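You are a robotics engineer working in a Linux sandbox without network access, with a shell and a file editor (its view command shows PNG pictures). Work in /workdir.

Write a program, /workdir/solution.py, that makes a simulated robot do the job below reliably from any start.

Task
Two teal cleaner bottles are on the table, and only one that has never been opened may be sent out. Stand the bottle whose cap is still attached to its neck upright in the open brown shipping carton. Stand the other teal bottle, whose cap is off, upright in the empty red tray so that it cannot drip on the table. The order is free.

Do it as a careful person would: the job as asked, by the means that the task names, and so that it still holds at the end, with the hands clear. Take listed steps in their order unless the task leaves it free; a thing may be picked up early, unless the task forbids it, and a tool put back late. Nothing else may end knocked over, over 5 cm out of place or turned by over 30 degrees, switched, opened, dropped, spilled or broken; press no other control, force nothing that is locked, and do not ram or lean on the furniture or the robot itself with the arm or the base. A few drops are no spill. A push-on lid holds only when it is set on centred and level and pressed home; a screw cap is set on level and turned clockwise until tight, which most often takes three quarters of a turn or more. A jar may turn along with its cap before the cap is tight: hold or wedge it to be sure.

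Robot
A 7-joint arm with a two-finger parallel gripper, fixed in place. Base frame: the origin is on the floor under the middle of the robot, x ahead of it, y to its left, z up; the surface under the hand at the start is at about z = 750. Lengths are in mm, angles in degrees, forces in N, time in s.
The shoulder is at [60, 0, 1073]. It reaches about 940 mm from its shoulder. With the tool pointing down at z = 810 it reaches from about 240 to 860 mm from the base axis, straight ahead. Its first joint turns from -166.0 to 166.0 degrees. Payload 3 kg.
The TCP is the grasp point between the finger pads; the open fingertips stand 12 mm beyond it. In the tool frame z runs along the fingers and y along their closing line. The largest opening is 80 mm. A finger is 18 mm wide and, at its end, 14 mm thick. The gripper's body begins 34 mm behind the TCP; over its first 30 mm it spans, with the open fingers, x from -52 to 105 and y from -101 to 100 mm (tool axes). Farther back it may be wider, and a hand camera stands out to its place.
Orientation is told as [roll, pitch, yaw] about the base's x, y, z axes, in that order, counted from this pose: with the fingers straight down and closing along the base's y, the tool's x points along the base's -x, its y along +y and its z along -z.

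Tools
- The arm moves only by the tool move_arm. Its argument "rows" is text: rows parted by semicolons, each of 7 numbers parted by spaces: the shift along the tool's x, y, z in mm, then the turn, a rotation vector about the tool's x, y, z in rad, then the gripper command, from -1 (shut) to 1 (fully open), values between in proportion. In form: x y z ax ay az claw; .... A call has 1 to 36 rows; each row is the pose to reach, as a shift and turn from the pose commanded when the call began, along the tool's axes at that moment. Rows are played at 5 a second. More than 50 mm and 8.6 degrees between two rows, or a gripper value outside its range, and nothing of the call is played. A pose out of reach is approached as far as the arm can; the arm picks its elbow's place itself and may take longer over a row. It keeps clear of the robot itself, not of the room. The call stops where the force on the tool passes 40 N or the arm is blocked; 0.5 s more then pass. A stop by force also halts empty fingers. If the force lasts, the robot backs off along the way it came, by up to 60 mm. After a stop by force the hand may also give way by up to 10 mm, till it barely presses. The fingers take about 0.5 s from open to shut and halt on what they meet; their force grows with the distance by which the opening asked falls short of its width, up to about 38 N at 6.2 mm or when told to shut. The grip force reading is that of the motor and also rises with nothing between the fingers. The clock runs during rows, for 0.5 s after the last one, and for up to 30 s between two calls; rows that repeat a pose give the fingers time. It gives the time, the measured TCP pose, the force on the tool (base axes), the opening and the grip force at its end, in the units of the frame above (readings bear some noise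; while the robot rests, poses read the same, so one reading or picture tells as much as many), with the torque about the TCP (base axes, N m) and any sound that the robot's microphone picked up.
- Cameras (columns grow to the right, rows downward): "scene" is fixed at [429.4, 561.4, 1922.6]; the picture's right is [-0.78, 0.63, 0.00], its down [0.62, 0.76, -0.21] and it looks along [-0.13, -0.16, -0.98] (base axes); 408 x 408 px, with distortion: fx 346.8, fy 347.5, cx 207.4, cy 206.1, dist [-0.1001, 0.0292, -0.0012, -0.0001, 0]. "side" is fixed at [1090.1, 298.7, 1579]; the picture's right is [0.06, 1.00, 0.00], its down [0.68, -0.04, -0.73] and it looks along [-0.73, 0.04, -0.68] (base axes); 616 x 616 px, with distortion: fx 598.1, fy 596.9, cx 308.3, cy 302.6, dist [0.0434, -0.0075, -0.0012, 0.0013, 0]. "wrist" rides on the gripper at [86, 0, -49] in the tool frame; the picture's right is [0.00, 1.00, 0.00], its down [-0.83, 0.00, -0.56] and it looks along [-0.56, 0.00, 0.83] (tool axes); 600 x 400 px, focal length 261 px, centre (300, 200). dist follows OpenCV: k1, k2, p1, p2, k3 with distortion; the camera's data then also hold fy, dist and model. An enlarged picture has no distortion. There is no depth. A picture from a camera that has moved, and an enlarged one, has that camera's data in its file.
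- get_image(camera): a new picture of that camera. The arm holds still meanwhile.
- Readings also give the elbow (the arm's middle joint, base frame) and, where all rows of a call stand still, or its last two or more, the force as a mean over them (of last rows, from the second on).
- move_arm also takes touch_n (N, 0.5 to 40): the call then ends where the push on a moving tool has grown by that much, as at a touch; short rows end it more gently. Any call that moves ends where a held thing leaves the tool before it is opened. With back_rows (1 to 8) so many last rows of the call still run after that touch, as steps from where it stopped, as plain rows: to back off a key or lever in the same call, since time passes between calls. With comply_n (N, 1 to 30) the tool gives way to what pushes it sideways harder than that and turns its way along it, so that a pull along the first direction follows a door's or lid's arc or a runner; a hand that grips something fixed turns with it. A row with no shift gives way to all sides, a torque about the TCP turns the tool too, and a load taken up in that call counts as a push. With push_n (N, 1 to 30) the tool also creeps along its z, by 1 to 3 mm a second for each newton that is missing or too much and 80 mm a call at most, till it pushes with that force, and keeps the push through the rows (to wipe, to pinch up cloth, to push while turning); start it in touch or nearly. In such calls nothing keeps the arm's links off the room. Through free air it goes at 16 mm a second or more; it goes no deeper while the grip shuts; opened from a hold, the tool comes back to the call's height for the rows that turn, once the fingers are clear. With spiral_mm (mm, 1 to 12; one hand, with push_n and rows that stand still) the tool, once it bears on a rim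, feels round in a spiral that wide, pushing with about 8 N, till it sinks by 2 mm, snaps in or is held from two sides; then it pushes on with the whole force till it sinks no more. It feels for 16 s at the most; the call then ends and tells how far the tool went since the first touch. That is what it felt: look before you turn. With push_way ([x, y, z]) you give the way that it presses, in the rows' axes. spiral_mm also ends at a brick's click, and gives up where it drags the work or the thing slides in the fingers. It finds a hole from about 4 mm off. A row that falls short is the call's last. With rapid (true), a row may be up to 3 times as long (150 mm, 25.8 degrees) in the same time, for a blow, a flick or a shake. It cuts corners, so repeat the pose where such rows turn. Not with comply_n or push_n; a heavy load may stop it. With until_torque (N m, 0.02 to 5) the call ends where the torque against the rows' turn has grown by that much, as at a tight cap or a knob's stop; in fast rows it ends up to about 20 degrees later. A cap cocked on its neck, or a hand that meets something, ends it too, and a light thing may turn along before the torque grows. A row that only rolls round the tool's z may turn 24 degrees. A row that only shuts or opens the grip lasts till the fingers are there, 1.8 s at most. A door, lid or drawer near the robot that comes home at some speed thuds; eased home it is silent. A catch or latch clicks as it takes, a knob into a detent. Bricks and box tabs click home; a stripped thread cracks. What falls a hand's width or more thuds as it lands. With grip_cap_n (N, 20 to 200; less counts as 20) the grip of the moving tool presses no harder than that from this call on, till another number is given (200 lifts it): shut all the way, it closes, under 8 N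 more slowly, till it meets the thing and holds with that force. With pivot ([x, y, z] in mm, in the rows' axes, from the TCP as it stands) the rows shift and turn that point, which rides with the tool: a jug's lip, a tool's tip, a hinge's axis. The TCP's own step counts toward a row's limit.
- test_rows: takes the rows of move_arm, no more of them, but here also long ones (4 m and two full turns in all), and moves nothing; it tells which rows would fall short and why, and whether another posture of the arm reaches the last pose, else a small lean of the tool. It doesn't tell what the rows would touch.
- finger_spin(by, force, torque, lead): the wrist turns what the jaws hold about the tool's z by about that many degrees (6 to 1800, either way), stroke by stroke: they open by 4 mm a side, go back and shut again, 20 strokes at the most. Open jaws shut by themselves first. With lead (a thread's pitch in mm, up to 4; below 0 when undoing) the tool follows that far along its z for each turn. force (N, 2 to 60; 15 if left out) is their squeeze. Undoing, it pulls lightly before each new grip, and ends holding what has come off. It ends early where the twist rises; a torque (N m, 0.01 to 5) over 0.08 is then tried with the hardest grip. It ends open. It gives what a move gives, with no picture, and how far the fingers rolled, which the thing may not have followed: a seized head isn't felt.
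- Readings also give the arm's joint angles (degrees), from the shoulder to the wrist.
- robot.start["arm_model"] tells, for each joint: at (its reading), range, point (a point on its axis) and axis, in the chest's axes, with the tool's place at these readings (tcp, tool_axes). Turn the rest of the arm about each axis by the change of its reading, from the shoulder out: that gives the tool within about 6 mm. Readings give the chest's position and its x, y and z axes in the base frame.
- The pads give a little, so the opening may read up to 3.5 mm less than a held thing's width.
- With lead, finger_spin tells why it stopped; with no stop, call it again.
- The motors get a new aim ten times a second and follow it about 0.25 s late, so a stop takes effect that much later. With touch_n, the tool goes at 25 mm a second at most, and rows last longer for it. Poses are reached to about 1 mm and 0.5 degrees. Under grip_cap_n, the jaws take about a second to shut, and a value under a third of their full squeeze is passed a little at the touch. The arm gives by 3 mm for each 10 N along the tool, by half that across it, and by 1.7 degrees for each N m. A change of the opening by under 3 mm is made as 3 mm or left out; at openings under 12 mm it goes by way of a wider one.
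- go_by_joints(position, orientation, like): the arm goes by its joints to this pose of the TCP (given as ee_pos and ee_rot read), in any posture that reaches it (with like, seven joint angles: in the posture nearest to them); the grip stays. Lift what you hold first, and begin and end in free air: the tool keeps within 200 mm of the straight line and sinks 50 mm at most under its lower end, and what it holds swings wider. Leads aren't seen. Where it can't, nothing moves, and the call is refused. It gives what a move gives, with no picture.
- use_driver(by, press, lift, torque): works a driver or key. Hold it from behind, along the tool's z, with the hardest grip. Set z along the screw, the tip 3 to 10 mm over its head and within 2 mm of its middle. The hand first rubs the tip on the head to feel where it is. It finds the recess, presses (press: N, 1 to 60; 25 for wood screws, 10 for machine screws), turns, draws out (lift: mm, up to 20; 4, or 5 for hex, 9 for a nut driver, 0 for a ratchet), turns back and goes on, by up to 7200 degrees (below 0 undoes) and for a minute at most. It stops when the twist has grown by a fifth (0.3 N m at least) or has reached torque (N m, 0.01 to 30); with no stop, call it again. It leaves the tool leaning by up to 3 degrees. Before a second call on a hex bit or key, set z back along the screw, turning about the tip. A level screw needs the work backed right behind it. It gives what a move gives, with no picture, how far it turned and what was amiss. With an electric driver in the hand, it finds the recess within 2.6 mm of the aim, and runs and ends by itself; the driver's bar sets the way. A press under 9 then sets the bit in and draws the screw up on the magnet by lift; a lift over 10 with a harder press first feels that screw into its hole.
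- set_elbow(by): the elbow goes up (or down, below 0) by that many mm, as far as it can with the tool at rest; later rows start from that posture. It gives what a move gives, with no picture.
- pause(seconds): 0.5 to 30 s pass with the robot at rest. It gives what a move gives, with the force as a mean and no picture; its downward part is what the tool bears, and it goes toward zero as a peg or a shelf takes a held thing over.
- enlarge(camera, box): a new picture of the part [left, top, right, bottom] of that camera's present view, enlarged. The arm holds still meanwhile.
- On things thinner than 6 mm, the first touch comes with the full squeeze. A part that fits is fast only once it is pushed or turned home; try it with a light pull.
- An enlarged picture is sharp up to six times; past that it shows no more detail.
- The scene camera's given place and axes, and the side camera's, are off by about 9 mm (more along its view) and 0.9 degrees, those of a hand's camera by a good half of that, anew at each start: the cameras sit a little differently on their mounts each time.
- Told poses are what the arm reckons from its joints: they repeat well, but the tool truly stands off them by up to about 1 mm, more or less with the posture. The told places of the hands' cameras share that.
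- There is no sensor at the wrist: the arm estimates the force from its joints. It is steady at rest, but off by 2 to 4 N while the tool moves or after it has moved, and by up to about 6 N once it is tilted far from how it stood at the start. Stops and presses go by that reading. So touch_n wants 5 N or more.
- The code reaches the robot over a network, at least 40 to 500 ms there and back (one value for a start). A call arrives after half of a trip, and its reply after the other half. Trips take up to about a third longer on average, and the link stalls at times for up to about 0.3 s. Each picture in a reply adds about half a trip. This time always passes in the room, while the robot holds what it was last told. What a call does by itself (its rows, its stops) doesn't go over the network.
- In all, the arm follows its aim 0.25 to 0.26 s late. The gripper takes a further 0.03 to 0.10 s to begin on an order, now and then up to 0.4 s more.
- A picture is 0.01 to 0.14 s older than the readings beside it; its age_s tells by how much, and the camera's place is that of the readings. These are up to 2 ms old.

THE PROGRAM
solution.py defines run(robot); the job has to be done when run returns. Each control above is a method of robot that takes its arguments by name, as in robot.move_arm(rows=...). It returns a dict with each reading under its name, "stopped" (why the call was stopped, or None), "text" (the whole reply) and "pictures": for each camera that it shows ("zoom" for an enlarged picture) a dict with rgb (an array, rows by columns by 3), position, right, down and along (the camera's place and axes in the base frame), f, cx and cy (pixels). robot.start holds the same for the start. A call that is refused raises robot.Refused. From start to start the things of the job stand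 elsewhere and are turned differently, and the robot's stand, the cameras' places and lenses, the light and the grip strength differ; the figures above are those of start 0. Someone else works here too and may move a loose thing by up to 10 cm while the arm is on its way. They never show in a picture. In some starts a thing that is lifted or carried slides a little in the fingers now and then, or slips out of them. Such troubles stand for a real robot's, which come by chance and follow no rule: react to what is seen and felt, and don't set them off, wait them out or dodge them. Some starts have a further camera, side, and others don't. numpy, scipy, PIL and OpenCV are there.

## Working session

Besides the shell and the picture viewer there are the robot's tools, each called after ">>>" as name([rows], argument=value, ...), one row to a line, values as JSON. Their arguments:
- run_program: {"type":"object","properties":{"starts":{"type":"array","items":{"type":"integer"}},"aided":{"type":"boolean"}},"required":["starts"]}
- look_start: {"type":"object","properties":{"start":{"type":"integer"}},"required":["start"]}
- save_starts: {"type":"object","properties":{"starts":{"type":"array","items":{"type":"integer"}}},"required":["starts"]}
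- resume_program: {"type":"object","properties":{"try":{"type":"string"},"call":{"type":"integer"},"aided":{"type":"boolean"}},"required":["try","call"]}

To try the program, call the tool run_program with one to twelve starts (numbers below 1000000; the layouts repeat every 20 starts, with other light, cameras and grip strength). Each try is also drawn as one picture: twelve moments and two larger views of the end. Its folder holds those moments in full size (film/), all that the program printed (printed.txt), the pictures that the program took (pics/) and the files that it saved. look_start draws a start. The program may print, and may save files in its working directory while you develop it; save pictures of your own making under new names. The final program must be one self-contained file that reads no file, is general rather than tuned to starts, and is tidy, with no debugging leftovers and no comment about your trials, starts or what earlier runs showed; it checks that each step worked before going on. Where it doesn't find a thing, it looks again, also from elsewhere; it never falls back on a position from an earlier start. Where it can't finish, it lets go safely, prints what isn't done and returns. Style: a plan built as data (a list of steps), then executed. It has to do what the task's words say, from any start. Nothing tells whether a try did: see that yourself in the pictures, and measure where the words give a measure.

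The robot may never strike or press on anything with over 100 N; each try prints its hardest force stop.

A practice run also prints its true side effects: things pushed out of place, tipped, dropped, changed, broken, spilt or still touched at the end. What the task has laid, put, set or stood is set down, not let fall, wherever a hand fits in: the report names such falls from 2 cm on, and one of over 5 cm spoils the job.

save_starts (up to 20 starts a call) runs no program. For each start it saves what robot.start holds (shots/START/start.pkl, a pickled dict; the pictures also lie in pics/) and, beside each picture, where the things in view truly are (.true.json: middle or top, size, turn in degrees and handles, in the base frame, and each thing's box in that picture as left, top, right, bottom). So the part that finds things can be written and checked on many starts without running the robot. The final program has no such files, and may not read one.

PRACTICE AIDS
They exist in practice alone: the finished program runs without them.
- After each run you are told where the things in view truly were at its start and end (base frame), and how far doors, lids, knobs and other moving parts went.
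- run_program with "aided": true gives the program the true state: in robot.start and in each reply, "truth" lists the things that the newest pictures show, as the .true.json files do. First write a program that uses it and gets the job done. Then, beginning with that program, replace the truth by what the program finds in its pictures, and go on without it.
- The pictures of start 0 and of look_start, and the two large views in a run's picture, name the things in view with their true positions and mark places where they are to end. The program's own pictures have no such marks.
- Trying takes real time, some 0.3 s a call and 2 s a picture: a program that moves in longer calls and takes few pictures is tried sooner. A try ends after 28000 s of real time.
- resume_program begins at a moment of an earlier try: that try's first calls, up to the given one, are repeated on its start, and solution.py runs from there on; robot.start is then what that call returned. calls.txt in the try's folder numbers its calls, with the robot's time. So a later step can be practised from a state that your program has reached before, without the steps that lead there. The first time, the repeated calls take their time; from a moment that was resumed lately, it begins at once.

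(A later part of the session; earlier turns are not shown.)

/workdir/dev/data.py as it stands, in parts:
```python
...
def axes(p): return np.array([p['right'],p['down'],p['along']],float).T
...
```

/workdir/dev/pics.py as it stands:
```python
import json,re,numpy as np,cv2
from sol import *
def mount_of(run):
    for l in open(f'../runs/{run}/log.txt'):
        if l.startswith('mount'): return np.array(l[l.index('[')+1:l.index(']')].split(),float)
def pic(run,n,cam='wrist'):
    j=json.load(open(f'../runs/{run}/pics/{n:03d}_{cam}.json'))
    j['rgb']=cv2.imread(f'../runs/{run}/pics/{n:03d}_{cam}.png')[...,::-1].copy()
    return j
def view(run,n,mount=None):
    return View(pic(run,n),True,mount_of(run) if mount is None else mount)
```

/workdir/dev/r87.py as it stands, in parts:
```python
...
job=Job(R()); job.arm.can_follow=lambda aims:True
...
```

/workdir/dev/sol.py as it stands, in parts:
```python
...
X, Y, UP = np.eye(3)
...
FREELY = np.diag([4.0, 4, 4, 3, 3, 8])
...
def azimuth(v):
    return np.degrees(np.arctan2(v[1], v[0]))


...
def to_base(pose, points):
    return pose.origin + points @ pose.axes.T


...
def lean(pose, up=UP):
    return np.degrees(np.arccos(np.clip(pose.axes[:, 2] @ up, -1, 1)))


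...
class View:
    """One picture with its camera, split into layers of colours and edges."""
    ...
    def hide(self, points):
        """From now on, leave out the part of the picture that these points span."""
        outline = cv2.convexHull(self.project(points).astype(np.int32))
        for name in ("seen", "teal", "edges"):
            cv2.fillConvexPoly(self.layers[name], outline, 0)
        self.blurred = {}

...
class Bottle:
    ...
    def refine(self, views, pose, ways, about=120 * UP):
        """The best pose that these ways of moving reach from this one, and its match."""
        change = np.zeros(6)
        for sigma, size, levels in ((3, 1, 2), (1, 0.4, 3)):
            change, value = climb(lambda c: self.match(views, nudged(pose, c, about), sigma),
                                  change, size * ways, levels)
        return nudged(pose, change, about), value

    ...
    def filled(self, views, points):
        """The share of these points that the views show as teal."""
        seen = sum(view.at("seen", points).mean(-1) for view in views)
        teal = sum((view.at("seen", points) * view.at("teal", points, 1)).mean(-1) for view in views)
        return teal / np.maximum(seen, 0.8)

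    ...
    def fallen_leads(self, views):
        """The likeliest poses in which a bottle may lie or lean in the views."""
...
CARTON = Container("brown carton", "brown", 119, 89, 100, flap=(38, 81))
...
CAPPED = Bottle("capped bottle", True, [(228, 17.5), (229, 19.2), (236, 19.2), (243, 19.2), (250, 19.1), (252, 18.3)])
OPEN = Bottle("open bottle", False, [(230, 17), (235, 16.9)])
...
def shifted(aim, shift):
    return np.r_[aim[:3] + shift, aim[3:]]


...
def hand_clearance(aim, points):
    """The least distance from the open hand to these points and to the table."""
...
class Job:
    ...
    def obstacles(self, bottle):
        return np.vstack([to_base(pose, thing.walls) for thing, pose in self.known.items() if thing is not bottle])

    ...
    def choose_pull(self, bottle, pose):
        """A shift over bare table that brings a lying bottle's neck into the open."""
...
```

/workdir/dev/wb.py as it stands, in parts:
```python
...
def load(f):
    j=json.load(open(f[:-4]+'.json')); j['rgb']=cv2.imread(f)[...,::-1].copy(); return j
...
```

View /tmp/m.png

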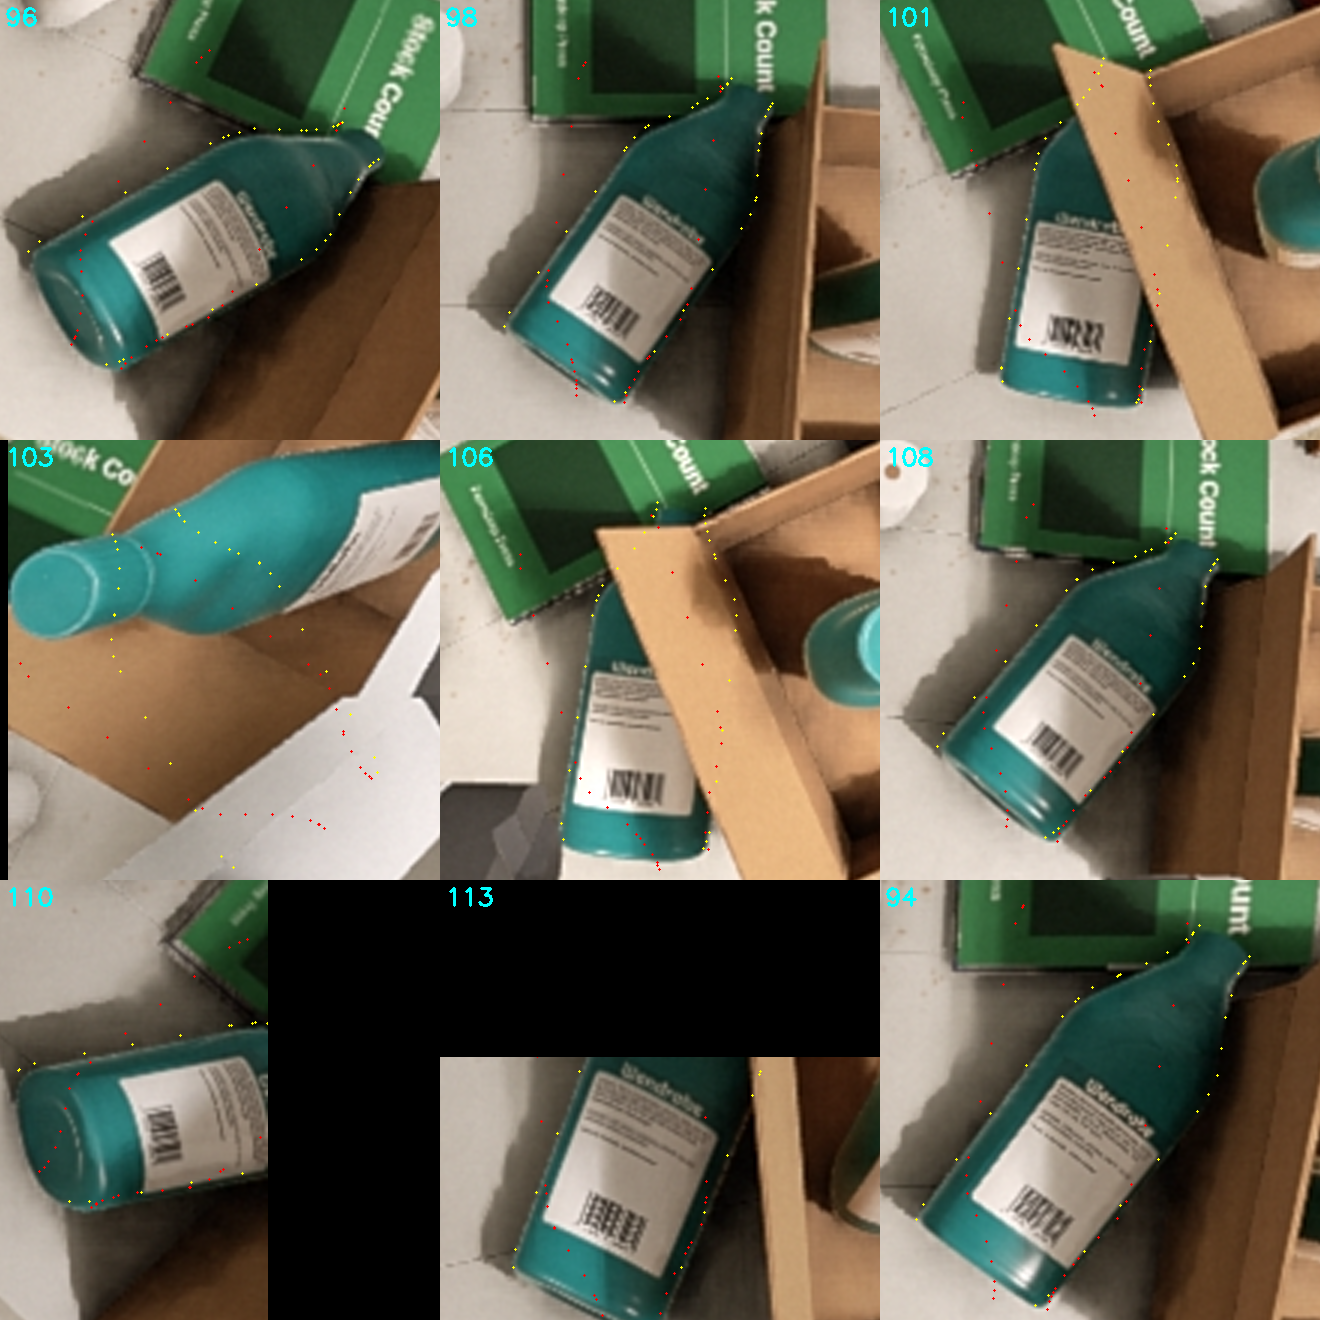

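```bash
cd /workdir/dev; cat tf.py | head -40; sed -i '/^ims=\[\]/,$d' r87.py; cat >> r87.py <<'E'
def flaps(pose):
    return [to_base(pose,np.array([(x,s*y,z) for x in (-121,121) for y,z in ((87,60),(87,100),(130,183))])) for s in (1,-1)]
for ns in ((74,),(94,),(75+2,79,84),(96,98,101),(103,106,108,110,113)):
    V=[View(wb.load(run%n),True,g,mount) for n in ns]
    for v in V:
        v.hide(to_base(job.known[CAPPED],CAPPED.walls))
        for f in flaps(job.known[CARTON]): v.hide(f[[1,2,4,5]])
    p,val=OPEN.refine(V,true,FREELY)
    print(ns,'true %.2f fill %.2f'%(val,OPEN.filled(V,to_base(p,OPEN.unlabelled))),'wrong %.2f'%OPEN.refine(V,pose,FREELY)[1])
    print([(round(azimuth(q.axes[:,2])),round(lean(q)),round(float(w),2),round(float(OPEN.filled(V,to_base(q,OPEN.unlabelled))),2)) for l in OPEN.fallen_leads(V) for q,w in [OPEN.refine(V,l,FREELY)]])
pose=job.known[OPEN]=true
shift=job.choose_pull(OPEN,pose); print('shift',shift.round())
points=np.vstack([job.obstacles(OPEN),to_base(pose,OPEN.walls)])
for k in (2,3):
    ring=to_base(pose,OPEN.rings[k]); top=np.r_[ring.mean(0)[:2],ring[:,2].max()+12]
    for tilt in (0,20):
        print(k,tilt,[(t,round(min(hand_clearance(s,points) for s in (shifted(a,100*UP),a,shifted(a,shift))))) for t in range(15,-306,-20) for a in [np.r_[top,t,tilt]]])
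E
python3 r87.py
```

```text
import sys,glob,time
import sol
from pics import *
sol.note=print
for run,ns,b in (('030_start35',(32,34,37),CAPPED),('030_start35',(39,42,44,47,49),CAPPED),('018_start4',(93,95,98),OPEN),('030_start35',(5,8,10),CAPPED),('030_start33',(4,7,9),OPEN)):
    vs=[view(run,n) for n in ns]
    t=time.time(); p=b.search_fallen(vs); print(run,p is not None,time.time()-t)
(96, 98, 101) None
(103, 106, 108, 110, 113) (array([514., 463., 785.]), -144, 88)
(74,) true 0.26 fill 0.59 wrong 0.39
[(-39, 85, 0.73, 0.81), (144, 72, 0.43, 0.8), (-37, 76, 0.81, 0.8), (-20, 81, 0.66, 0.8), (-14, 71, 0.64, 0.74), (156, 67, 0.54, 0.81), (145, 73, 0.45, 0.81), (-37, 82, 0.76, 0.82)]
(94,) true 0.96 fill 0.93 wrong 0.53
[(11, 87, 0.9, 0.93), (10, 88, 0.9, 0.93), (12, 86, 0.88, 0.93), (42, 26, 0.55, 0.8), (35, 34, 0.58, 0.78), (27, 26, 0.54, 0.72), (145, 51, 0.57, 0.74), (16, 29, 0.55, 0.75)]
(77, 79, 84) true 0.15 fill 0.10 wrong 0.14
[(0, 50, 0.35, 0.66), (27, 29, 0.28, 0.64), (-60, 30, 0.31, 0.52), (9, 50, 0.34, 0.67), (35, 31, 0.26, 0.63), (-135, 51, 0.33, 0.58), (33, 48, 0.33, 0.71), (24, 49, 0.29, 0.69)]
(96, 98, 101) true 0.72 fill 0.75 wrong 0.61
[(9, 97, 0.75, 0.76), (10, 90, 0.73, 0.75), (132, 84, 0.64, 0.7), (10, 90, 0.73, 0.75), (132, 73, 0.45, 0.47), (6, 105, 0.67, 0.77), (8, 98, 0.74, 0.77), (133, 81, 0.67, 0.68)]
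(103, 106, 108, 110, 113) true 0.86 fill 0.68 wrong 0.85
[(120, 87, 0.68, 0.54), (-158, 94, 1.05, 0.46), (12, 86, 0.68, 0.64), (120, 88, 0.59, 0.51), (95, 81, 0.66, 0.57), (178, 94, 0.68, 0.54), (132, 70, 0.67, 0.49), (8, 92, 0.79, 0.71)]
shift [-116.  138.    0.]
2 0 [(15, -38), (-5, -36), (-25, -44), (-45, -44), (-65, -44), (-85, -44), (-105, -44), (-125, -44), (-145, -44), (-165, -44), (-185, -38), (-205, -37), (-225, -33), (-245, -26), (-265, -8), (-285, -4), (-305, -24)]
2 20 [(15, -49), (-5, -37), (-25, -34), (-45, -30), (-65, -26), (-85, -19), (-105, -18), (-125, -24), (-145, -31), (-165, -33), (-185, -36), (-205, -47), (-225, -53), (-245, -50), (-265, -42), (-285, -40), (-305, -51)]
3 0 [(15, -43), (-5, -43), (-25, -43), (-45, -43), (-65, -43), (-85, -43), (-105, -43), (-125, -43), (-145, -43), (-165, -43), (-185, -43), (-205, -43), (-225, -43), (-245, -38), (-265, -21), (-285, -22), (-305, -39)]
3 20 [(15, -51), (-5, -52), (-25, -43), (-45, -35), (-65, -30), (-85, -24), (-105, -24), (-125, -31), (-145, -37), (-165, -42), (-185, -53), (-205, -51), (-225, -52), (-245, -53), (-265, -53), (-285, -53), (-305, -52)]
```

```bash
cd /workdir; md5sum solution.py dev/final_v94.py; wc -l solution.py; ls dev | head -100
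```

```text
a23d41438eecb62b2574d6657efc4857  solution.py
a23d41438eecb62b2574d6657efc4857  dev/final_v94.py
1186 solution.py
aided1.py
aided2.py
bench.pkl
bench.py
build.sh
cal_test.py
cams.npy
cams.py
col.py
data.py
exp1.py
exp10.py
exp11.py
exp12.py
exp13.py
exp14.py
exp15.py
exp16.py
exp17.py
exp18.py
exp19.py
exp2.py
exp20.py
exp21.py
exp22.py
exp3.py
exp4.py
exp5.py
exp6.py
exp7.py
exp8.py
exp9.py
final_v83.py
final_v94.py
fitpad.py
fitpad2.py
fitprof.py
fitshape.py
lay.pkl
lib0.py
lib1.py
log.txt
margins.py
mount.pkl
mount4.pkl
ms.py
ms2.py
ov.py
ov1.py
ovh.py
pad.pkl
padview.py
part1.py
part1_v59.py
part1_v75.py
part1_v81.py
part1_v83.py
part1_v94.py
part2.py
part2_v30.py
part2_v38.py
part2_v59.py
part2_v75.py
part2_v81.py
part2_v83.py
part2_v94.py
pics.py
prof.pkl
prof.py
r80.py
r87.py
routes.py
routes2.py
show1.py
show2.py
sil.py
slips.py
sol.py
t0.py
t1.py
t2.py
t3.py
tc.py
tc2.py
tf.py
truecal.py
ts.py
vis.py
wb.py
```

```bash
cd /workdir; sed -n 1,420p solution.py
```

```text
"""Stand the capped teal bottle in the brown carton and the open one in the red tray.

The things are found by fitting their shapes to pictures of the hand camera, whose mount is
first measured on the finger pads. Each bottle is taken by its neck, carried low, set down by
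touch and checked. Lengths are in mm, angles in degrees, all in the robot's base frame.
"""
from collections import namedtuple
from contextlib import suppress

import cv2
import numpy as np
from scipy.spatial.transform import Rotation

TABLE = 750.0
SHOULDER = np.array([60.0, 0.0, 1073.0])
X, Y, UP = np.eye(3)
CELL = 6.0
GRID = np.dstack(np.meshgrid(np.arange(-600, 1100, CELL), np.arange(-1050, 1050, CELL)))
IN_REACH = np.abs(np.linalg.norm(GRID - SHOULDER[:2], axis=2) - 640) < 340
PALE = np.array([205.0, 198.0, 186.0])  # the colour tests are made for pictures in which pale grey looks like this

ON_TABLE = np.diag([4.0, 4, 0, 0, 0, 12])[[0, 1, 5]]
FREELY = np.diag([4.0, 4, 4, 3, 3, 8])

Pose = namedtuple("Pose", "origin axes")
Fit = namedtuple("Fit", "pose in_view on_edges in_colour")


class Setback(Exception):
    """A step did not have the effect that it should have."""


class DeadEnd(Setback):
    """A setback that trying again will hardly cure."""


class FellShort(Setback):
    """The arm did not get to where it was sent."""


class Fallen(Setback):
    """A bottle was found lying or leaning."""


class Blocked(Setback):
    """The hand has no room at the neck of a fallen bottle."""


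# ---------------------------------------------------------------- geometry

def turn(axis, degrees):
    return Rotation.from_rotvec(np.radians(degrees) * np.asarray(axis, float)).as_matrix()


def unit(v):
    return v / (np.linalg.norm(v, axis=-1, keepdims=True) + 1e-9)


def ramp(x, zero, one):
    return np.clip((x - zero) / (one - zero), 0, 1)


def azimuth(v):
    return np.degrees(np.arctan2(v[1], v[0]))


def wrapped(degrees):
    return (degrees + 180) % 360 - 180


def bearing(point):
    return azimuth(point[:2] - SHOULDER[:2])


def radius(point):
    return np.linalg.norm(point[:2] - SHOULDER[:2])


def polar(r, angle, z):
    return np.r_[SHOULDER[:2] + r * turn(UP, angle)[:2, 0], z]


def apart(a, b):
    return np.linalg.norm(a[..., :2] - b[..., :2], axis=-1)


def standing(x, y, yaw):
    return Pose(np.array([x, y, TABLE]), turn(UP, yaw))


def tipped(heading, angle):
    """The pose of a bottle that has tipped this far over its broad side, with its shoulder over the origin."""
    axes = turn(UP, heading - 90) @ turn(X, -angle)
    return Pose(np.r_[-180 * axes[:2, 2], TABLE + 30 * np.sin(np.radians(angle))], axes)


def to_base(pose, points):
    return pose.origin + points @ pose.axes.T


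def to_local(pose, points):
    return (points - pose.origin) @ pose.axes


def lean(pose, up=UP):
    return np.degrees(np.arccos(np.clip(pose.axes[:, 2] @ up, -1, 1)))


def nudged(pose, change, about):
    """The pose turned about one of its own points by change[3:], then shifted by change[:3]."""
    axes = turn(change[3:], 1) @ pose.axes
    return Pose(to_base(pose, about) + change[:3] - axes @ about, axes)


def along_lines(polylines, spacing):
    """Evenly spaced points on these polylines, and the direction of the line at each."""
    points, tangents = [], []
    for corners in map(np.array, polylines):
        for a, b in zip(corners[:-1], corners[1:]):
            n = max(2, int(np.linalg.norm(b - a) / spacing))
            points.append(a + np.outer(np.arange(n) + 0.5, b - a) / n)
            tangents.append(np.tile(unit(b - a), (n, 1)))
    return np.vstack(points), np.vstack(tangents)


def lattice(*ranges):
    return np.stack(np.meshgrid(*ranges, indexing="ij"), -1).reshape(-1, len(ranges)).astype(float)


def climb(score, x, steps, levels):
    """Pattern search for the highest score; each row of steps is one way to vary x."""
    x, steps = np.array(x, float), np.array(steps, float)
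    steps = np.diag(steps) if steps.ndim == 1 else steps
    best = score(x)
    for _ in range(levels):
        for _ in range(15):
            before = x
            for step in steps:
                for trial in (x + step, x - step):
                    value = score(trial)
                    if value > best:
                        x, best = trial, value
                        break
            if x is before:
                break
            value = score(2 * x - before)
            if value > best:
                x, best = 2 * x - before, value
        steps = steps / 2
    return x, best


# ---------------------------------------------------------------- pictures

def blur(image, sigma):
    return cv2.GaussianBlur(image, (0, 0), sigma)


def read(image, uv):
    """The image's values at these pixel positions; zero outside of it."""
    where = np.clip(uv, -99, 9999).astype(np.float32).reshape(-1, uv.shape[-2], 2) - 0.5
    return cv2.remap(image, where, None, cv2.INTER_LINEAR).reshape(uv.shape[:-1] + image.shape[2:])


def doubled(way):
    """Code for the direction of a line, to be multiplied with an edge map."""
    x, y = way[..., 0], way[..., 1]
    return np.stack([y * y - x * x, -2 * x * y], -1)


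def edge_map(rgb):
    """Strength and direction of the edges, evened out for the local contrast."""
    dx, dy = (cv2.Sobel(rgb, cv2.CV_32F, *order, scale=1 / 8) for order in ((1, 0), (0, 1)))
    xx, yy, xy = (dx * dx).sum(2), (dy * dy).sum(2), (dx * dy).sum(2)
    size = np.sqrt(xx + yy) + 1e-3
    return np.dstack([xx - yy, 2 * xy]) / (size * (2 * blur(size, 3) + 5))[..., None]


def white_balance(pictures):
    """Gains for red, green and blue that give the palest parts of these pictures the colour PALE."""
    pixels = np.vstack([picture["rgb"].reshape(-1, 3) for picture in pictures])
    paleness = pixels.min(1)
    return PALE / np.maximum(pixels[paleness >= np.percentile(paleness, 80)].mean(0), 1)


class View:
    """One picture with its camera, split into layers of colours and edges."""

    def __init__(self, picture, on_hand, gains=1, mount=np.zeros(4)):
        self.picture = picture
        rgb = blur((picture["rgb"] * gains).astype(np.float32), 0.6)
        r, g, b = cv2.split(rgb)
        hue, saturation, value = cv2.split(cv2.cvtColor(rgb, cv2.COLOR_RGB2HSV))
        hue = (hue + 90) % 360 - 90
        cyan = np.minimum(g, b) - r - 0.8 * np.maximum(b - g, 0) - 0.35 * np.maximum(g - b, 0)
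        seen = np.pad(np.ones_like(value[4:-4, 4:-4]), 4)
        if on_hand:
            seen[260:, :230] = seen[260:, -230:] = 0
        self.layers = {
            "rgb": rgb,
            "value": value,
            "seen": seen,
            "edges": edge_map(rgb),
            "teal": ramp(cyan / (g + 12), 0.12, 0.32),
            "red": ramp(hue, -2, 4) * ramp(hue, 21, 15) * ramp(saturation, 0.45, 0.6),
            "brown": ramp(hue, 13, 19) * ramp(hue, 44, 36) * ramp(saturation, 0.2, 0.33),
            "bare": ramp(saturation, 0.32, 0.22) * ramp(value, 40, 70),
        }
        self.blurred = {}
        self.remount(mount)

    def remount(self, mount):
        """Correct the camera's told place by a shift in its own axes and a roll."""
        told = np.array([self.picture[key] for key in ("right", "down", "along")], float).T
        self.camera = Pose(self.picture["position"] + told @ mount[:3], told @ turn(UP, mount[3]))

    def project(self, points):
        lens = self.picture
        local = to_local(self.camera, points)
        depth = np.maximum(local[..., 2], 1)
        x, y = local[..., 0] / depth, local[..., 1] / depth
        if "dist" in lens:
            k1, k2, p1, p2, k3 = lens["dist"]
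            rr = np.minimum(x * x + y * y, 1)
            k = 1 + rr * (k1 + rr * (k2 + rr * k3))
            x, y = (x * k + 2 * p1 * x * y + p2 * (rr + 2 * x * x),
                    y * k + 2 * p2 * x * y + p1 * (rr + 2 * y * y))
        return np.stack([lens["f"] * x + lens["cx"], lens.get("fy", lens["f"]) * y + lens["cy"]], -1)

    def layer(self, name, sigma=0):
        if not sigma:
            return self.layers[name]
        if (name, sigma) not in self.blurred:
            self.blurred[name, sigma] = blur(self.layers[name], sigma)
        return self.blurred[name, sigma]

    def at(self, name, points, sigma=0):
        return read(self.layer(name, sigma), self.project(points))

    def hide(self, points):
        """From now on, leave out the part of the picture that these points span."""
        outline = cv2.convexHull(self.project(points).astype(np.int32))
        for name in ("seen", "teal", "edges"):
            cv2.fillConvexPoly(self.layers[name], outline, 0)
        self.blurred = {}

    def unhidden(self, points):
        return self.at("seen", points) * (1 - self.at("teal", points))

    def edges_along(self, points, tangents, sigma):
        uv = self.project(points)
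        way = unit(self.project(points + tangents) - uv)
        return (read(self.layer("edges", sigma), uv) * doubled(way)).sum(-1)


def from_above(views, name, z):
    """Map of a layer on the level plane at z: the mean over the views that show each cell."""
    points = np.dstack([GRID, np.full(GRID.shape[:2], z)])
    total, count = 0, 0
    for view in views:
        seen = view.at("seen", points)[..., None]
        found = edge_map(view.at("rgb", points)) if name == "edges" else view.at(name, points)[..., None]
        total, count = total + seen * found, count + seen
    return np.squeeze(total / np.maximum(count, 1))


def cell_of(points):
    return (points[..., :2] - GRID[0, 0]) / CELL + 0.5


def disc(reach):
    """The cells of a map within this distance (mm) of the middle one."""
    size = 2 * round(reach / CELL) + 1
    return cv2.getStructuringElement(cv2.MORPH_ELLIPSE, (size, size))


def correlate(image, offsets, weights):
    """For each cell of a map, the weighted mean of its values at these offsets (mm)."""
    cells = np.round(offsets[:, :2] / CELL).astype(int)
    half = np.abs(cells).max()
    kernel = np.zeros((2 * half + 1, 2 * half + 1), np.float32)
    np.add.at(kernel, (cells[:, 1] + half, cells[:, 0] + half), weights / len(cells))
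    return cv2.filter2D(image, -1, kernel, borderType=cv2.BORDER_CONSTANT)


def measure_mount(views, hand):
    """How the hand camera sits, from the outline of the open jaws' black pads.

    hand is the hand's pose in the last view. Returns the mount and the contrast along the outline.
    """
    pad = [(9.1, 42, 8), (9.1, 49.5, 8), (10, 49, -7), (-8.6, 48.8, -7), (-8.6, 43, -7)]
    points, tangents = along_lines([pad, [(x, -y, z) for x, y, z in pad[::-1]]], 1.5)
    points, tangents = to_base(hand, points), tangents @ hand.axes.T
    shade = np.mean([np.log((np.minimum(view.layer("value"), 130) + 20) / 150) for view in views], 0)
    view = views[-1]

    def contrast(image, shifted, gap):
        uv = view.project(shifted)
        out = unit(view.project(shifted + tangents) - uv)[..., ::-1] * [gap, -gap]
        return (read(image, uv + out) - read(image, uv - out)).mean(-1)

    def score(mount):
        view.remount(mount)
        return contrast(shade, points, 2)

    view.remount(np.zeros(4))
    shifts = lattice(np.arange(-21, 22, 1.5), np.arange(-21, 22, 1.5), np.arange(-30, 31, 2))
    coarse = contrast(blur(shade, 2), points - (shifts @ view.camera.axes.T)[:, None], 4)
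    shade = blur(shade, 1)
    return climb(score, np.r_[shifts[coarse.argmax()], 0], [1, 1, 1, 0.3], 4)


# ---------------------------------------------------------------- the things

class Container:
    """An open box of one colour, known by its half length and width, its height and its flaps."""

    def __init__(self, name, colour, length, width, height, flap=None):
        self.name, self.colour, self.height = name, colour, height
        self.least_on_edges = 0.35 if flap else 0.43  # a flap may stand at another angle
        self.inside = np.array([length - 5, width - 5])
        corners = np.array([(1, 1), (-1, 1), (-1, -1), (1, -1), (1, 1)]) * [length, width]
        edges = [np.c_[corners, np.full(5, height)]]
        self.level_edges = {height: along_lines(edges, CELL)}
        walls = [np.c_[corners, np.full(5, z)] for z in np.linspace(10, height, 4)]
        for side in (1, -1) if flap else ():
            hinge = np.array([(-length, side * width, height), (length, side * width, height)])
            out = np.array([0, side * flap[0], flap[1]])
            edges.append([hinge[0], hinge[0] + out, hinge[1] + out, hinge[1]])
            walls += [hinge + share * out for share in (0.25, 0.5, 0.75, 1)]
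        if flap:
            self.level_edges[height + flap[1]] = along_lines([edge[1:3] for edge in edges[1:]], CELL)
        self.edges = along_lines(edges, 8)
        self.walls = along_lines(walls, 10)[0]
        self.opening = lattice(np.linspace(-1, 1, 11), np.linspace(-1, 1, 7), [1]) * np.r_[self.inside - 6, height]

    def search(self, views):
        """The likeliest pose anywhere in reach."""
        colour = from_above(views, self.colour, TABLE + self.height)
        maps = {z: cv2.split(blur(from_above(views, "edges", TABLE + z), 1)) for z in self.level_edges}
        found = []
        for yaw in range(0, 180, 4):
            back = turn(UP, -yaw)
            score = 0
            for z, (points, tangents) in self.level_edges.items():
                for image, weights in zip(maps[z], doubled(tangents @ back).T):
                    score = score + correlate(image, points @ back, weights)
            score = (score + 0.2) * correlate(colour, self.opening @ back, 1.0) * IN_REACH
            found.append((score.max(), *GRID.reshape(-1, 2)[score.argmax()], yaw))
        return standing(*max(found)[1:]) if max(found)[0] > 0.1 else None

    def fit(self, views, lead):
        """The best pose near the lead, with the shares of it that are in view, on edges and in colour."""
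        def score(x, sigma):
            trial = standing(*x)
            points, tangents = to_base(trial, self.edges[0]), self.edges[1] @ trial.axes.T
            return sum(weight @ view.edges_along(points, tangents, sigma) for weight, view in zip(free, views))

        free = [view.unhidden(to_base(lead, self.edges[0])) for view in views]
        x = np.r_[lead.origin[:2], azimuth(lead.axes[:, 0])]
        x, _ = climb(lambda x: score(x, 2.5), x, [3, 3, 1.5], 1)
        x, total = climb(lambda x: score(x, 1), x, [1.5, 1.5, 0.8], 2)
        opening = to_base(standing(*x), self.opening)
        shown = [view.unhidden(opening) for view in views]
        coloured = sum(weight @ view.at(self.colour, opening) for weight, view in zip(shown, views))
        return Fit(standing(*x), np.max(free, 0).mean(), total / (np.sum(free) + 1), coloured / (np.sum(shown) + 1))

    def confirm(self, views, lead):
        """The best pose near the lead, or None if the views don't bear it out."""
        fit = self.fit(views, lead)
        good = fit.in_view > 0.5 and fit.on_edges > self.least_on_edges and fit.in_colour > 0.7
        return fit.pose if good else None

    def room(self, pose, points):
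        """The least level distance from these points to the walls; negative if one is outside."""
        return (self.inside - np.abs(to_local(pose, points)[..., :2])).min()


class Bottle:
    """A bottle made of rings: height, the two half widths, and how square the ring is."""

    BODY = [(0, 47, 28, 2.6), (10, 49.5, 30.2, 2.6), (45, 49.5, 30.2, 2.6), (80, 49.5, 30.2, 2.6),
            (115, 49.5, 30.2, 2.6), (150, 49.5, 30.2, 2.6), (161, 48.8, 29.9, 2.6), (172, 46, 28.6, 2.5),
            (185, 38, 25.4, 2.4), (200, 28.6, 22.3, 2.2), (212, 23, 20, 2), (224, 18.3, 18, 2)]

    def __init__(self, name, capped, top_rings):
        self.name, self.capped = name, capped
        z, a, b, n = np.array(self.BODY + [(z, r, r, 2) for z, r in top_rings]).T[..., None]
        angles = np.radians(np.arange(0, 360, 10))
        c, s = np.cos(angles), np.sin(angles)
        scale = (np.abs(c) ** n + np.abs(s) ** n) ** (-1 / n)
        self.rings = np.dstack([a * scale * c, b * scale * s, z + 0 * angles])
        self.around = (np.roll(self.rings, -1, 1) - np.roll(self.rings, 1, 1)) / 2
        self.normals = unit(np.cross(self.around, np.gradient(self.rings, axis=0)))
        self.top, self.neck_width = z[-1, 0], 2 * a[-2, 0]
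        self.walls = np.vstack([self.rings[:, ::2].reshape(-1, 3), self.rings[-1, ::2] + (251 - self.top) * UP])
        self.core = (self.rings[4::2, ::6] * [0.55, 0.8, 1]).reshape(-1, 3)
        self.unlabelled = (self.rings[[1, 6, 8, 9, 10, -2], ::6] * [0.8, 0.8, 1]).reshape(-1, 3)

    def outline(self, eye):
        """Points where lines of sight from the eye graze the surface, with their normals."""
        both = np.dstack([self.rings, self.normals])
        facing = ((eye - self.rings) * self.normals).sum(2)
        found = []
        for a, b, p, q in ((facing, np.roll(facing, 1, 1), both, np.roll(both, 1, 1)),
                           (facing[1:], facing[:-1], both[1:], both[:-1])):
            cut = a * b < 0
            found.append(p[cut] + (q[cut] - p[cut]) * (a[cut] / (a[cut] - b[cut]))[:, None])
        return np.hsplit(np.vstack(found), 2)

    def match(self, views, pose, sigma):
        """How well the outline and the top rim lie on teal-backed edges."""
        total, count = 0, 0
        for view in views:
            points, normals = self.outline(to_local(pose, view.camera.origin))
            if not len(points):
                continue
            uv = view.project(to_base(pose, points))
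            out = unit(view.project(to_base(pose, points + normals)) - uv)
            teal, gap = view.layer("teal", sigma), (2 + sigma) * out
```

```bash
cd /workdir; sed -n 420,800p solution.py
```

```text
            teal, gap = view.layer("teal", sigma), (2 + sigma) * out
            step = read(teal, uv - gap) - read(teal, uv + gap)
            edge = -(read(view.layer("edges", sigma), uv) * doubled(out)).sum(1)
            rim = view.edges_along(to_base(pose, self.rings[-1]), unit(self.around[-1]) @ pose.axes.T, sigma)
            total += (edge + 0.5 * step).mean() + rim.mean()
            count += read(view.layer("seen"), uv).mean()
        return total / max(count, 1)

    def refine(self, views, pose, ways, about=120 * UP):
        """The best pose that these ways of moving reach from this one, and its match."""
        change = np.zeros(6)
        for sigma, size, levels in ((3, 1, 2), (1, 0.4, 3)):
            change, value = climb(lambda c: self.match(views, nudged(pose, c, about), sigma),
                                  change, size * ways, levels)
        return nudged(pose, change, about), value

    def best_fit(self, views, starts, ways, about=120 * UP):
        return max((self.refine(views, start, ways, about) for start in starts), key=lambda fit: fit[1])

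    def filled(self, views, points):
        """The share of these points that the views show as teal."""
        seen = sum(view.at("seen", points).mean(-1) for view in views)
        teal = sum((view.at("seen", points) * view.at("teal", points, 1)).mean(-1) for view in views)
        return teal / np.maximum(seen, 0.8)

    def mouth_shade(self, views, pose):
        """Brightness of the top over that of the shoulder (an open mouth is dark); nan if it is out of view."""
        top = to_base(pose, self.rings[-1] * [0.6, 0.6, 1])
        shoulder = to_base(pose, self.rings[9])
        ratios = [np.median(view.at("value", top)) / (np.percentile(view.at("value", shoulder), 70) + 1)
                  for view in views if view.at("seen", top).min() > 0.5]
        return np.median(ratios) if ratios else np.nan

    def is_it(self, views, pose, value):
        """Whether this fit is good, and the top is what this bottle's top should be."""
        return value > 0.78 and cap_evidence(views, pose) * (1 if self.capped else -1) > 0

    def search(self, views):
        """Where this bottle most likely stands upright in the views, or None."""
        spots = GRID[IN_REACH & (from_above(views, "teal", TABLE + 190) > 0.3)][:30000]
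        if not len(spots):
            return None
        fill = self.filled(views, np.c_[spots, np.full(len(spots), TABLE)][:, None] + self.core)
        fits = []
        while len(fits) < 10 and fill.max() > 0.42:
            spot = spots[fill.argmax()]
            fill[apart(spots, spot) < 18] = 0
            rough = [climb(lambda x: self.match(views, standing(*x), 4), [*spot, yaw], [6, 6, 20], 1)
                     for yaw in (0, 60, 120)]
            fits.append(self.refine(views, standing(*max(rough, key=lambda fit: fit[1])[0]), ON_TABLE))
            fill[apart(spots, fits[-1][0].origin) < 30] = 0
        fits.sort(key=lambda fit: -fit[1])
        sure = [pose for pose, value in fits if self.is_it(views, pose, value)]
        top_unseen = [pose for pose, value in fits if value > 1 and np.isnan(self.mouth_shade(views, pose))]
        return next(iter(sure + top_unseen), None)

    def fallen_leads(self, views):
        """The likeliest poses in which a bottle may lie or lean in the views."""
        teal = np.maximum(from_above(views, "teal", TABLE + 50), from_above(views, "teal", TABLE + 150))
        spots = GRID[::2, ::2][(teal > 0.2)[::2, ::2]][:10000]
        if not len(spots):
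            return []
        shifts, leads = np.c_[spots, np.zeros(len(spots))], []
        for heading, angle in lattice(np.arange(0, 360, 12), [30, 50, 70, 88]):
            pose = tipped(heading, angle)
            fill = self.filled(views, shifts[:, None] + to_base(pose, self.unlabelled))
            for shift in shifts[np.argsort(-fill)[:3]]:
                leads.append(Pose(pose.origin + shift, pose.axes))
        return sorted(leads, key=lambda lead: -self.match(views, lead, 4))[:8]

    def confirm_fallen(self, views, leads):
        """The best pose near these leads, or None unless the views show a bottle lying or leaning there."""
        if not leads:
            return None
        pose, value = self.best_fit(views, leads, FREELY)
        upright = [standing(*to_base(pose, z * UP)[:2], azimuth(pose.axes[:, 0])) for z in (120, 220)]
        if lean(pose) < 8 or self.filled(views, to_base(pose, self.unlabelled)) < 0.4:
            return None
        if value < max(0.7, self.best_fit(views, upright, ON_TABLE)[1]):
            return None
        if lean(pose) > 70:
            foot_in_air = to_base(pose, self.rings[0])[:, 2].min() - TABLE
            down = np.degrees(foot_in_air / self.top) * unit(np.cross(pose.axes[:, 2], UP))
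            pose = nudged(pose, np.r_[0, 0, 0, down], self.top * UP)
        return Pose(pose.origin + max(TABLE - to_base(pose, self.rings)[..., 2].min(), 0) * UP, pose.axes)

    def confirm(self, views, pose):
        """The best upright pose near this one, or None if the views don't bear it out."""
        pose, value = self.refine(views, standing(*pose.origin[:2], azimuth(pose.axes[:, 0])), ON_TABLE)
        return pose if self.is_it(views, pose, value) else None


def cap_evidence(views, pose):
    """Above zero if the bottle that stands here has a cap, by its outline and the shade of its top."""
    with_cap = CAPPED.refine(views, pose, ON_TABLE)[1]
    pose, without_cap = OPEN.refine(views, pose, ON_TABLE)
    return with_cap - without_cap + OPEN.mouth_shade(views, pose) - 0.4


CARTON = Container("brown carton", "brown", 119, 89, 100, flap=(38, 81))
TRAY = Container("red tray", "red", 130, 75, 50)
CAPPED = Bottle("capped bottle", True, [(228, 17.5), (229, 19.2), (236, 19.2), (243, 19.2), (250, 19.1), (252, 18.3)])
OPEN = Bottle("open bottle", False, [(230, 17), (235, 16.9)])


# ---------------------------------------------------------------- the arm

GRIP = 235.0        # height on a bottle at which the pads hold it
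CARRY = 74.0        # least height of a carried bottle's foot over the table
TWIST = -15.0       # the usual twist: the hand camera looks back from the far side
SLANT = 5.0         # a carried bottle may lean this much, foot outward, where the arm's reach ends
FULL_STRETCH = 705  # the most that is asked of the arm, from shoulder to wrist
TOOL_DOWN = np.diag([-1.0, 1.0, -1.0])
HAND_BOXES = np.array([[(-11, 38, -34), (11, 70, 12)], [(-11, -70, -34), (11, -38, 12)],
                       [(-52, -101, -64), (105, 101, -34)], [(-60, -105, -210), (110, 105, -64)]])


def hand_at(aim):
    """The hand's pose for an aim: x, y, z, twist from the outward bearing, and forward tilt."""
    axes = turn(UP, bearing(aim) + aim[3]) @ turn(Y, -aim[4]) @ np.diag([1.0, -1.0, -1.0])
    return Pose(np.array(aim[:3], float), axes)


def shifted(aim, shift):
    return np.r_[aim[:3] + shift, aim[3:]]


def backed_off(aim, distance):
    return shifted(aim, -distance * hand_at(aim).axes[:, 2])


def stretch(aim):
    """The distance from the shoulder to the wrist."""
    hand = hand_at(aim)
    along = hand.axes[:, 2]
    arm = hand.origin - 207 * along - SHOULDER
    return np.linalg.norm(arm - 88 * unit(arm - (arm @ along) * along))


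def hand_clearance(aim, points):
    """The least distance from the open hand to these points and to the table."""
    hand = hand_at(aim)
    middle, half = HAND_BOXES.mean(1), np.ptp(HAND_BOXES, axis=1) / 2
    lowest = (to_base(hand, middle)[:, 2] - half @ np.abs(hand.axes[2])).min()
    outside = (np.abs(to_local(hand, points)[:, None] - middle) - half).max(2)
    return min(lowest - TABLE, outside.min(initial=999))


def drawn_in(aim):
    """The aim, moved towards the shoulder if it would overstretch the arm."""
    return np.r_[polar(radius(aim) - 1.3 * max(stretch(aim) - 690, 0), bearing(aim), aim[2]), aim[3:]]


def raising(bottle, pose, aim, last_twist):
    """Aims that roll a held bottle upright over the lowest point of its foot, then lift it over that point."""
    hinge, across = unit(np.cross(pose.axes[:, 2], UP)), hand_at(aim).axes[:, 1]
    edge = min(bottle.rings[0], key=lambda point: point @ pose.axes[2])
    pivot = to_base(pose, edge)
    spin = last_twist - aim[3] + wrapped(bearing(pivot) - bearing(aim))
    aims = []
    for share in np.linspace(0, 1, 9):
        axes = turn(UP, share ** 2 * spin) @ turn(hinge, share * lean(pose)) @ pose.axes
        point = pivot + axes @ (to_local(pose, aim[:3]) - edge)
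        twist = aim[3] + share ** 2 * spin + wrapped(bearing(aim) - bearing(point))
        aims.append(np.r_[point, twist, aim[4] + share * lean(pose) * (hinge @ across)])
    return aims + [shifted(aims[-1], 10 * UP), shifted(aims[-1], 10 * UP + axes @ edge)]


class Arm:
    """The arm, its jaws and its camera."""

    def __init__(self, robot):
        self.robot, self.reply = robot, robot.start
        self.opening = 80.0
        self.gains, self.mount = np.ones(3), np.zeros(4)

    @property
    def pose(self):
        turned = Rotation.from_euler("xyz", self.reply["ee_rot"], degrees=True).as_matrix()
        return Pose(np.array(self.reply["ee_pos"], float), turned @ TOOL_DOWN)

    @property
    def aim(self):
        origin, axes = self.pose
        heading = azimuth(axes[:, 1]) + 90
        tilt = np.degrees(np.arctan2(axes[:, 2] @ turn(UP, heading)[:, 0], -axes[2, 2]))
        return np.r_[origin, (heading - bearing(origin) + 315) % 360 - 315, tilt]

    @property
    def holding(self):
        return self.opening == 0 and self.reply["width"] > 28

    def poses_through(self, aims, pace, turn_pace):
        """Poses from here through these aims, at most pace mm and turn_pace degrees apart."""
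        path = np.array([self.aim, *aims], float)
        moves = np.diff(path, axis=0)
        turns = np.hypot(np.diff([bearing(aim) + aim[3] for aim in path]), moves[:, 4])
        effort = np.maximum(np.linalg.norm(moves[:, :3], axis=1) / pace, turns / turn_pace)
        effort = np.r_[0, np.cumsum(effort + 1e-6)]
        marks = np.linspace(0, effort[-1], int(np.ceil(effort[-1])) + 1)[1:]
        return [hand_at([np.interp(mark, effort, column) for column in path.T]) for mark in marks]

    def rows_to(self, poses):
        """Rows of shift and turn from here to these poses; the turns run on past half a circle."""
        hand = self.pose
        rows = [np.r_[to_local(hand, origin), Rotation.from_matrix(hand.axes.T @ axes).as_rotvec()]
                for origin, axes in poses]
        for before, row in zip(rows, rows[1:]):
            if np.linalg.norm(row[3:] - before[3:]) > np.pi:
                row[3:] -= 2 * np.pi * unit(row[3:])
        return rows

    def as_text(self, rows):
        return ";".join(" ".join(f"{value:.4f}" for value in (*row, self.opening / 40 - 1)) for row in rows)

    def can_follow(self, aims):
        rows = self.rows_to(self.poses_through(aims, 200, 22))
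        reply = self.robot.test_rows(rows=self.as_text(rows[:36]))
        return "would fall short" not in reply["text"]

    def play(self, rows, **options):
        """Play rows of shift and turn with the jaws as they are set; returns why it stopped."""
        self.reply = self.robot.move_arm(rows=self.as_text(rows), **options)
        return self.reply["stopped"]

    def set_jaws(self, opening, rows):
        self.opening = opening
        self.play(np.zeros((rows, 6)))

    def move(self, *aims, pace=40, within=6, **options):
        """Go through these aims at pace mm a row. With touch_n, returns whether it touched."""
        poses, loaded = self.poses_through(aims, pace, 6), self.holding
        poses.append(poses[-1])
        for first in range(0, len(poses), 36):
            part = poses[first:first + 36]
            stopped = self.play(self.rows_to(part), **options)
            if loaded and not self.holding:
                raise Setback("the bottle slipped out of the fingers")
            if stopped and "touch_n" in options:
                return True
            if stopped:
                raise Setback(f"the arm stopped: {stopped}")
            if np.linalg.norm(self.pose.origin - part[-1].origin) > (within if part[-1] is poses[-1] else 40):
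                raise FellShort("the arm fell short of its aim")
        return False

    def view(self):
        return View(self.robot.get_image(camera="wrist")["pictures"]["wrist"], True, self.gains, self.mount)

    def rise(self):
        """Bring the hand straight up, clear of the things on the table."""
        aim = self.aim
        tilt = np.clip(aim[4], -10, 30)
        if aim[2] < 1040:
            self.move(drawn_in(np.r_[aim[:2], 1050, aim[3], (aim[4] + tilt) / 2]), within=np.inf)
        if aim[2] < 1100:
            self.move(drawn_in(np.r_[polar(max(radius(aim), 420), bearing(aim), 1130), aim[3], tilt]), within=60)

    def unwind(self, aim):
        """Go to this aim by the joints, into a posture like the first one; stay here if there is no way."""
        origin, axes = hand_at(aim)
        angles = Rotation.from_matrix(axes @ TOOL_DOWN).as_euler("xyz", degrees=True)
        with suppress(self.robot.Refused):
            self.reply = self.robot.go_by_joints(position=origin.tolist(), orientation=angles.tolist(),
                                                 like=self.robot.start["joint angles"])

    def look_from(self, aim):
        try:
            self.rise()
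            self.move(aim, within=40)
        except FellShort:
            self.unwind(aim)
        return self.view()

    def look_at(self, point):
        r = radius(point)
        tilt = 22 + 0.1 * np.clip(r - 680, 0, 200)
        return self.look_from(np.r_[polar(np.clip(r - 40, 380, 640), bearing(point), 1200), TWIST, tilt])


# ---------------------------------------------------------------- the way to carry a bottle

class Terrain:
    """Heights of the known things, and what a fall would risk at each place."""

    FOOT = np.vstack([OPEN.rings[1, ::2, :2], OPEN.rings[1, ::9, :2] / 2])

    def __init__(self, points, bare, on_table):
        heights = np.zeros(GRID.shape[:2], np.float32)
        cells = np.clip(cell_of(points).astype(int), 0, np.array(heights.shape[::-1]) - 1)
        np.maximum.at(heights, (cells[:, 1], cells[:, 0]), points[:, 2] - TABLE)
        self.heights = cv2.dilate(heights, disc(20))
        # The table surely spans the places where things stand, and runs on behind them.
        behind = on_table[:, :2] + 200 * unit(on_table[:, :2].mean(0) - SHOULDER[:2])
        outline = cv2.convexHull(cell_of(np.vstack([on_table[:, :2], behind])).astype(np.int32))
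        table = cv2.fillConvexPoly(np.zeros(heights.shape, np.uint8), outline, 1) * IN_REACH
        inland = CELL * cv2.distanceTransform(table, cv2.DIST_L2, 3)
        clutter = blur(cv2.dilate(blur(1 - bare, 1), disc(30)), 3)
        self.risk = 4 + 5 * clutter + 3 * ramp(inland, 90, 20) + 100 * ramp(inland, 20, 0)
        # A bottle that drops onto a rim topples, and it may then tumble over the table's edge.
        self.rim_risk = 3 + 9 * ramp(inland, 200, 40)

    def highest_under(self, spots, yaw):
        """The highest thing under a bottle at these spots that keeps this yaw to the bearing."""
        heading = unit(spots - SHOULDER[:2]).view(complex) * np.exp(1j * np.radians(yaw))
        foot = spots.view(complex) + heading * (self.FOOT @ [1, 1j])
        cells = cell_of(np.stack([foot.real, foot.imag], -1))
        return read(self.heights, cells.reshape(len(spots), -1, 2)).reshape(foot.shape).max(-1)

    def route(self, start, goal, yaw):
        """Places for the bottle's foot from start to goal, low and over bare table where it can be.

        yaw is the bottle's yaw counted from the bearing.
        """
        start, goal = start[:2], goal[:2]
        choices = lattice(np.radians(np.arange(0, 360, 10)), np.arange(-160, 161, 40), np.arange(-160, 161, 40))
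        gate = goal + min(200, 0.8 * apart(start, goal)) * np.c_[np.cos(choices[:, 0]), np.sin(choices[:, 0])]
        corners = np.stack(np.broadcast_arrays(start, (start + gate) / 2 + choices[:, 1:], gate, goal), 1)
        share = (np.arange(15)[:, None] + 0.5) / 15
        legs = np.diff(corners, axis=1)[:, :, None]
        spots = (corners[:, :-1, None] + share * legs).reshape(len(corners), -1, 2)
        under = self.highest_under(spots, yaw)
        risk = read(self.risk, cell_of(spots)) + read(self.rim_risk, cell_of(spots)) * (under > 20)
        risk += 0.04 * under + 30 * (under > 220)
        best = corners[(risk * np.repeat(np.linalg.norm(legs, axis=3)[..., 0], 15, 1)).sum(1).argmin()]
        spots = np.vstack([start, along_lines([best], 6)[0], goal])
        gone = np.r_[0, np.cumsum(apart(spots[1:], spots[:-1]))]
        needed = np.maximum(self.highest_under(spots[None], yaw)[0] + 29, CARRY)
        heights = (needed - 1.5 * np.abs(gone[:, None] - gone)).max(1)
        return np.c_[spots, TABLE + heights]


# ---------------------------------------------------------------- the steps

def other_than(bottle):
    return OPEN if bottle is CAPPED else CAPPED


class Job:
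    """What is known about the table, and the steps that a plan is made of."""

    def __init__(self, robot):
        self.robot, self.arm = robot, Arm(robot)
        self.known = {}
        self.bare = np.ones(GRID.shape[:2], np.float32)
        self.middle = self.arm.pose.origin
        self.swept = []         # the views of the last search
        self.held = None        # the bottle's pose in the hand's frame
        self.trail = []         # aims that led here from where the bottle was picked up

    def obstacles(self, bottle):
        return np.vstack([to_base(pose, thing.walls) for thing, pose in self.known.items() if thing is not bottle])

    def terrain(self, bottle):
        points = self.obstacles(None)
        return Terrain(self.obstacles(bottle), self.bare, points[points[:, 2] < TABLE + 15])

    def route(self, bottle, pose, container):
        """Places for the foot of the bottle from this pose to the middle of the container."""
        yaw = azimuth(pose.axes[:, 0]) - bearing(pose.origin)
        return self.terrain(bottle).route(pose.origin, self.known[container].origin, yaw)

    def sweep(self, point, wide):
        """Views from several places around this point."""
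        stations = [(520, 25, 34), (520, 0, 34), (520, -25, 34)]
        if wide:
            stations = [(470, -55, 38), (600, -18, 42), (600, 18, 42), (470, 55, 38), (400, 0, 20)]
        return [self.arm.look_from(np.r_[polar(r, bearing(point) + aside, 1250), TWIST, tilt])
                for r, aside, tilt in stations]

    def find(self, thing):
        """Look closely at the thing where it was last seen, and search wider until it is found."""
        for attempt in range(4):
            lead = self.known.pop(thing, None)
            if lead:
                views = [self.arm.look_at(to_base(lead, 120 * UP))]
                pose = self.spot(thing, views, lead)
                if pose and apart(pose.origin, lead.origin) < 50:
                    return views
                if pose:
                    continue
```

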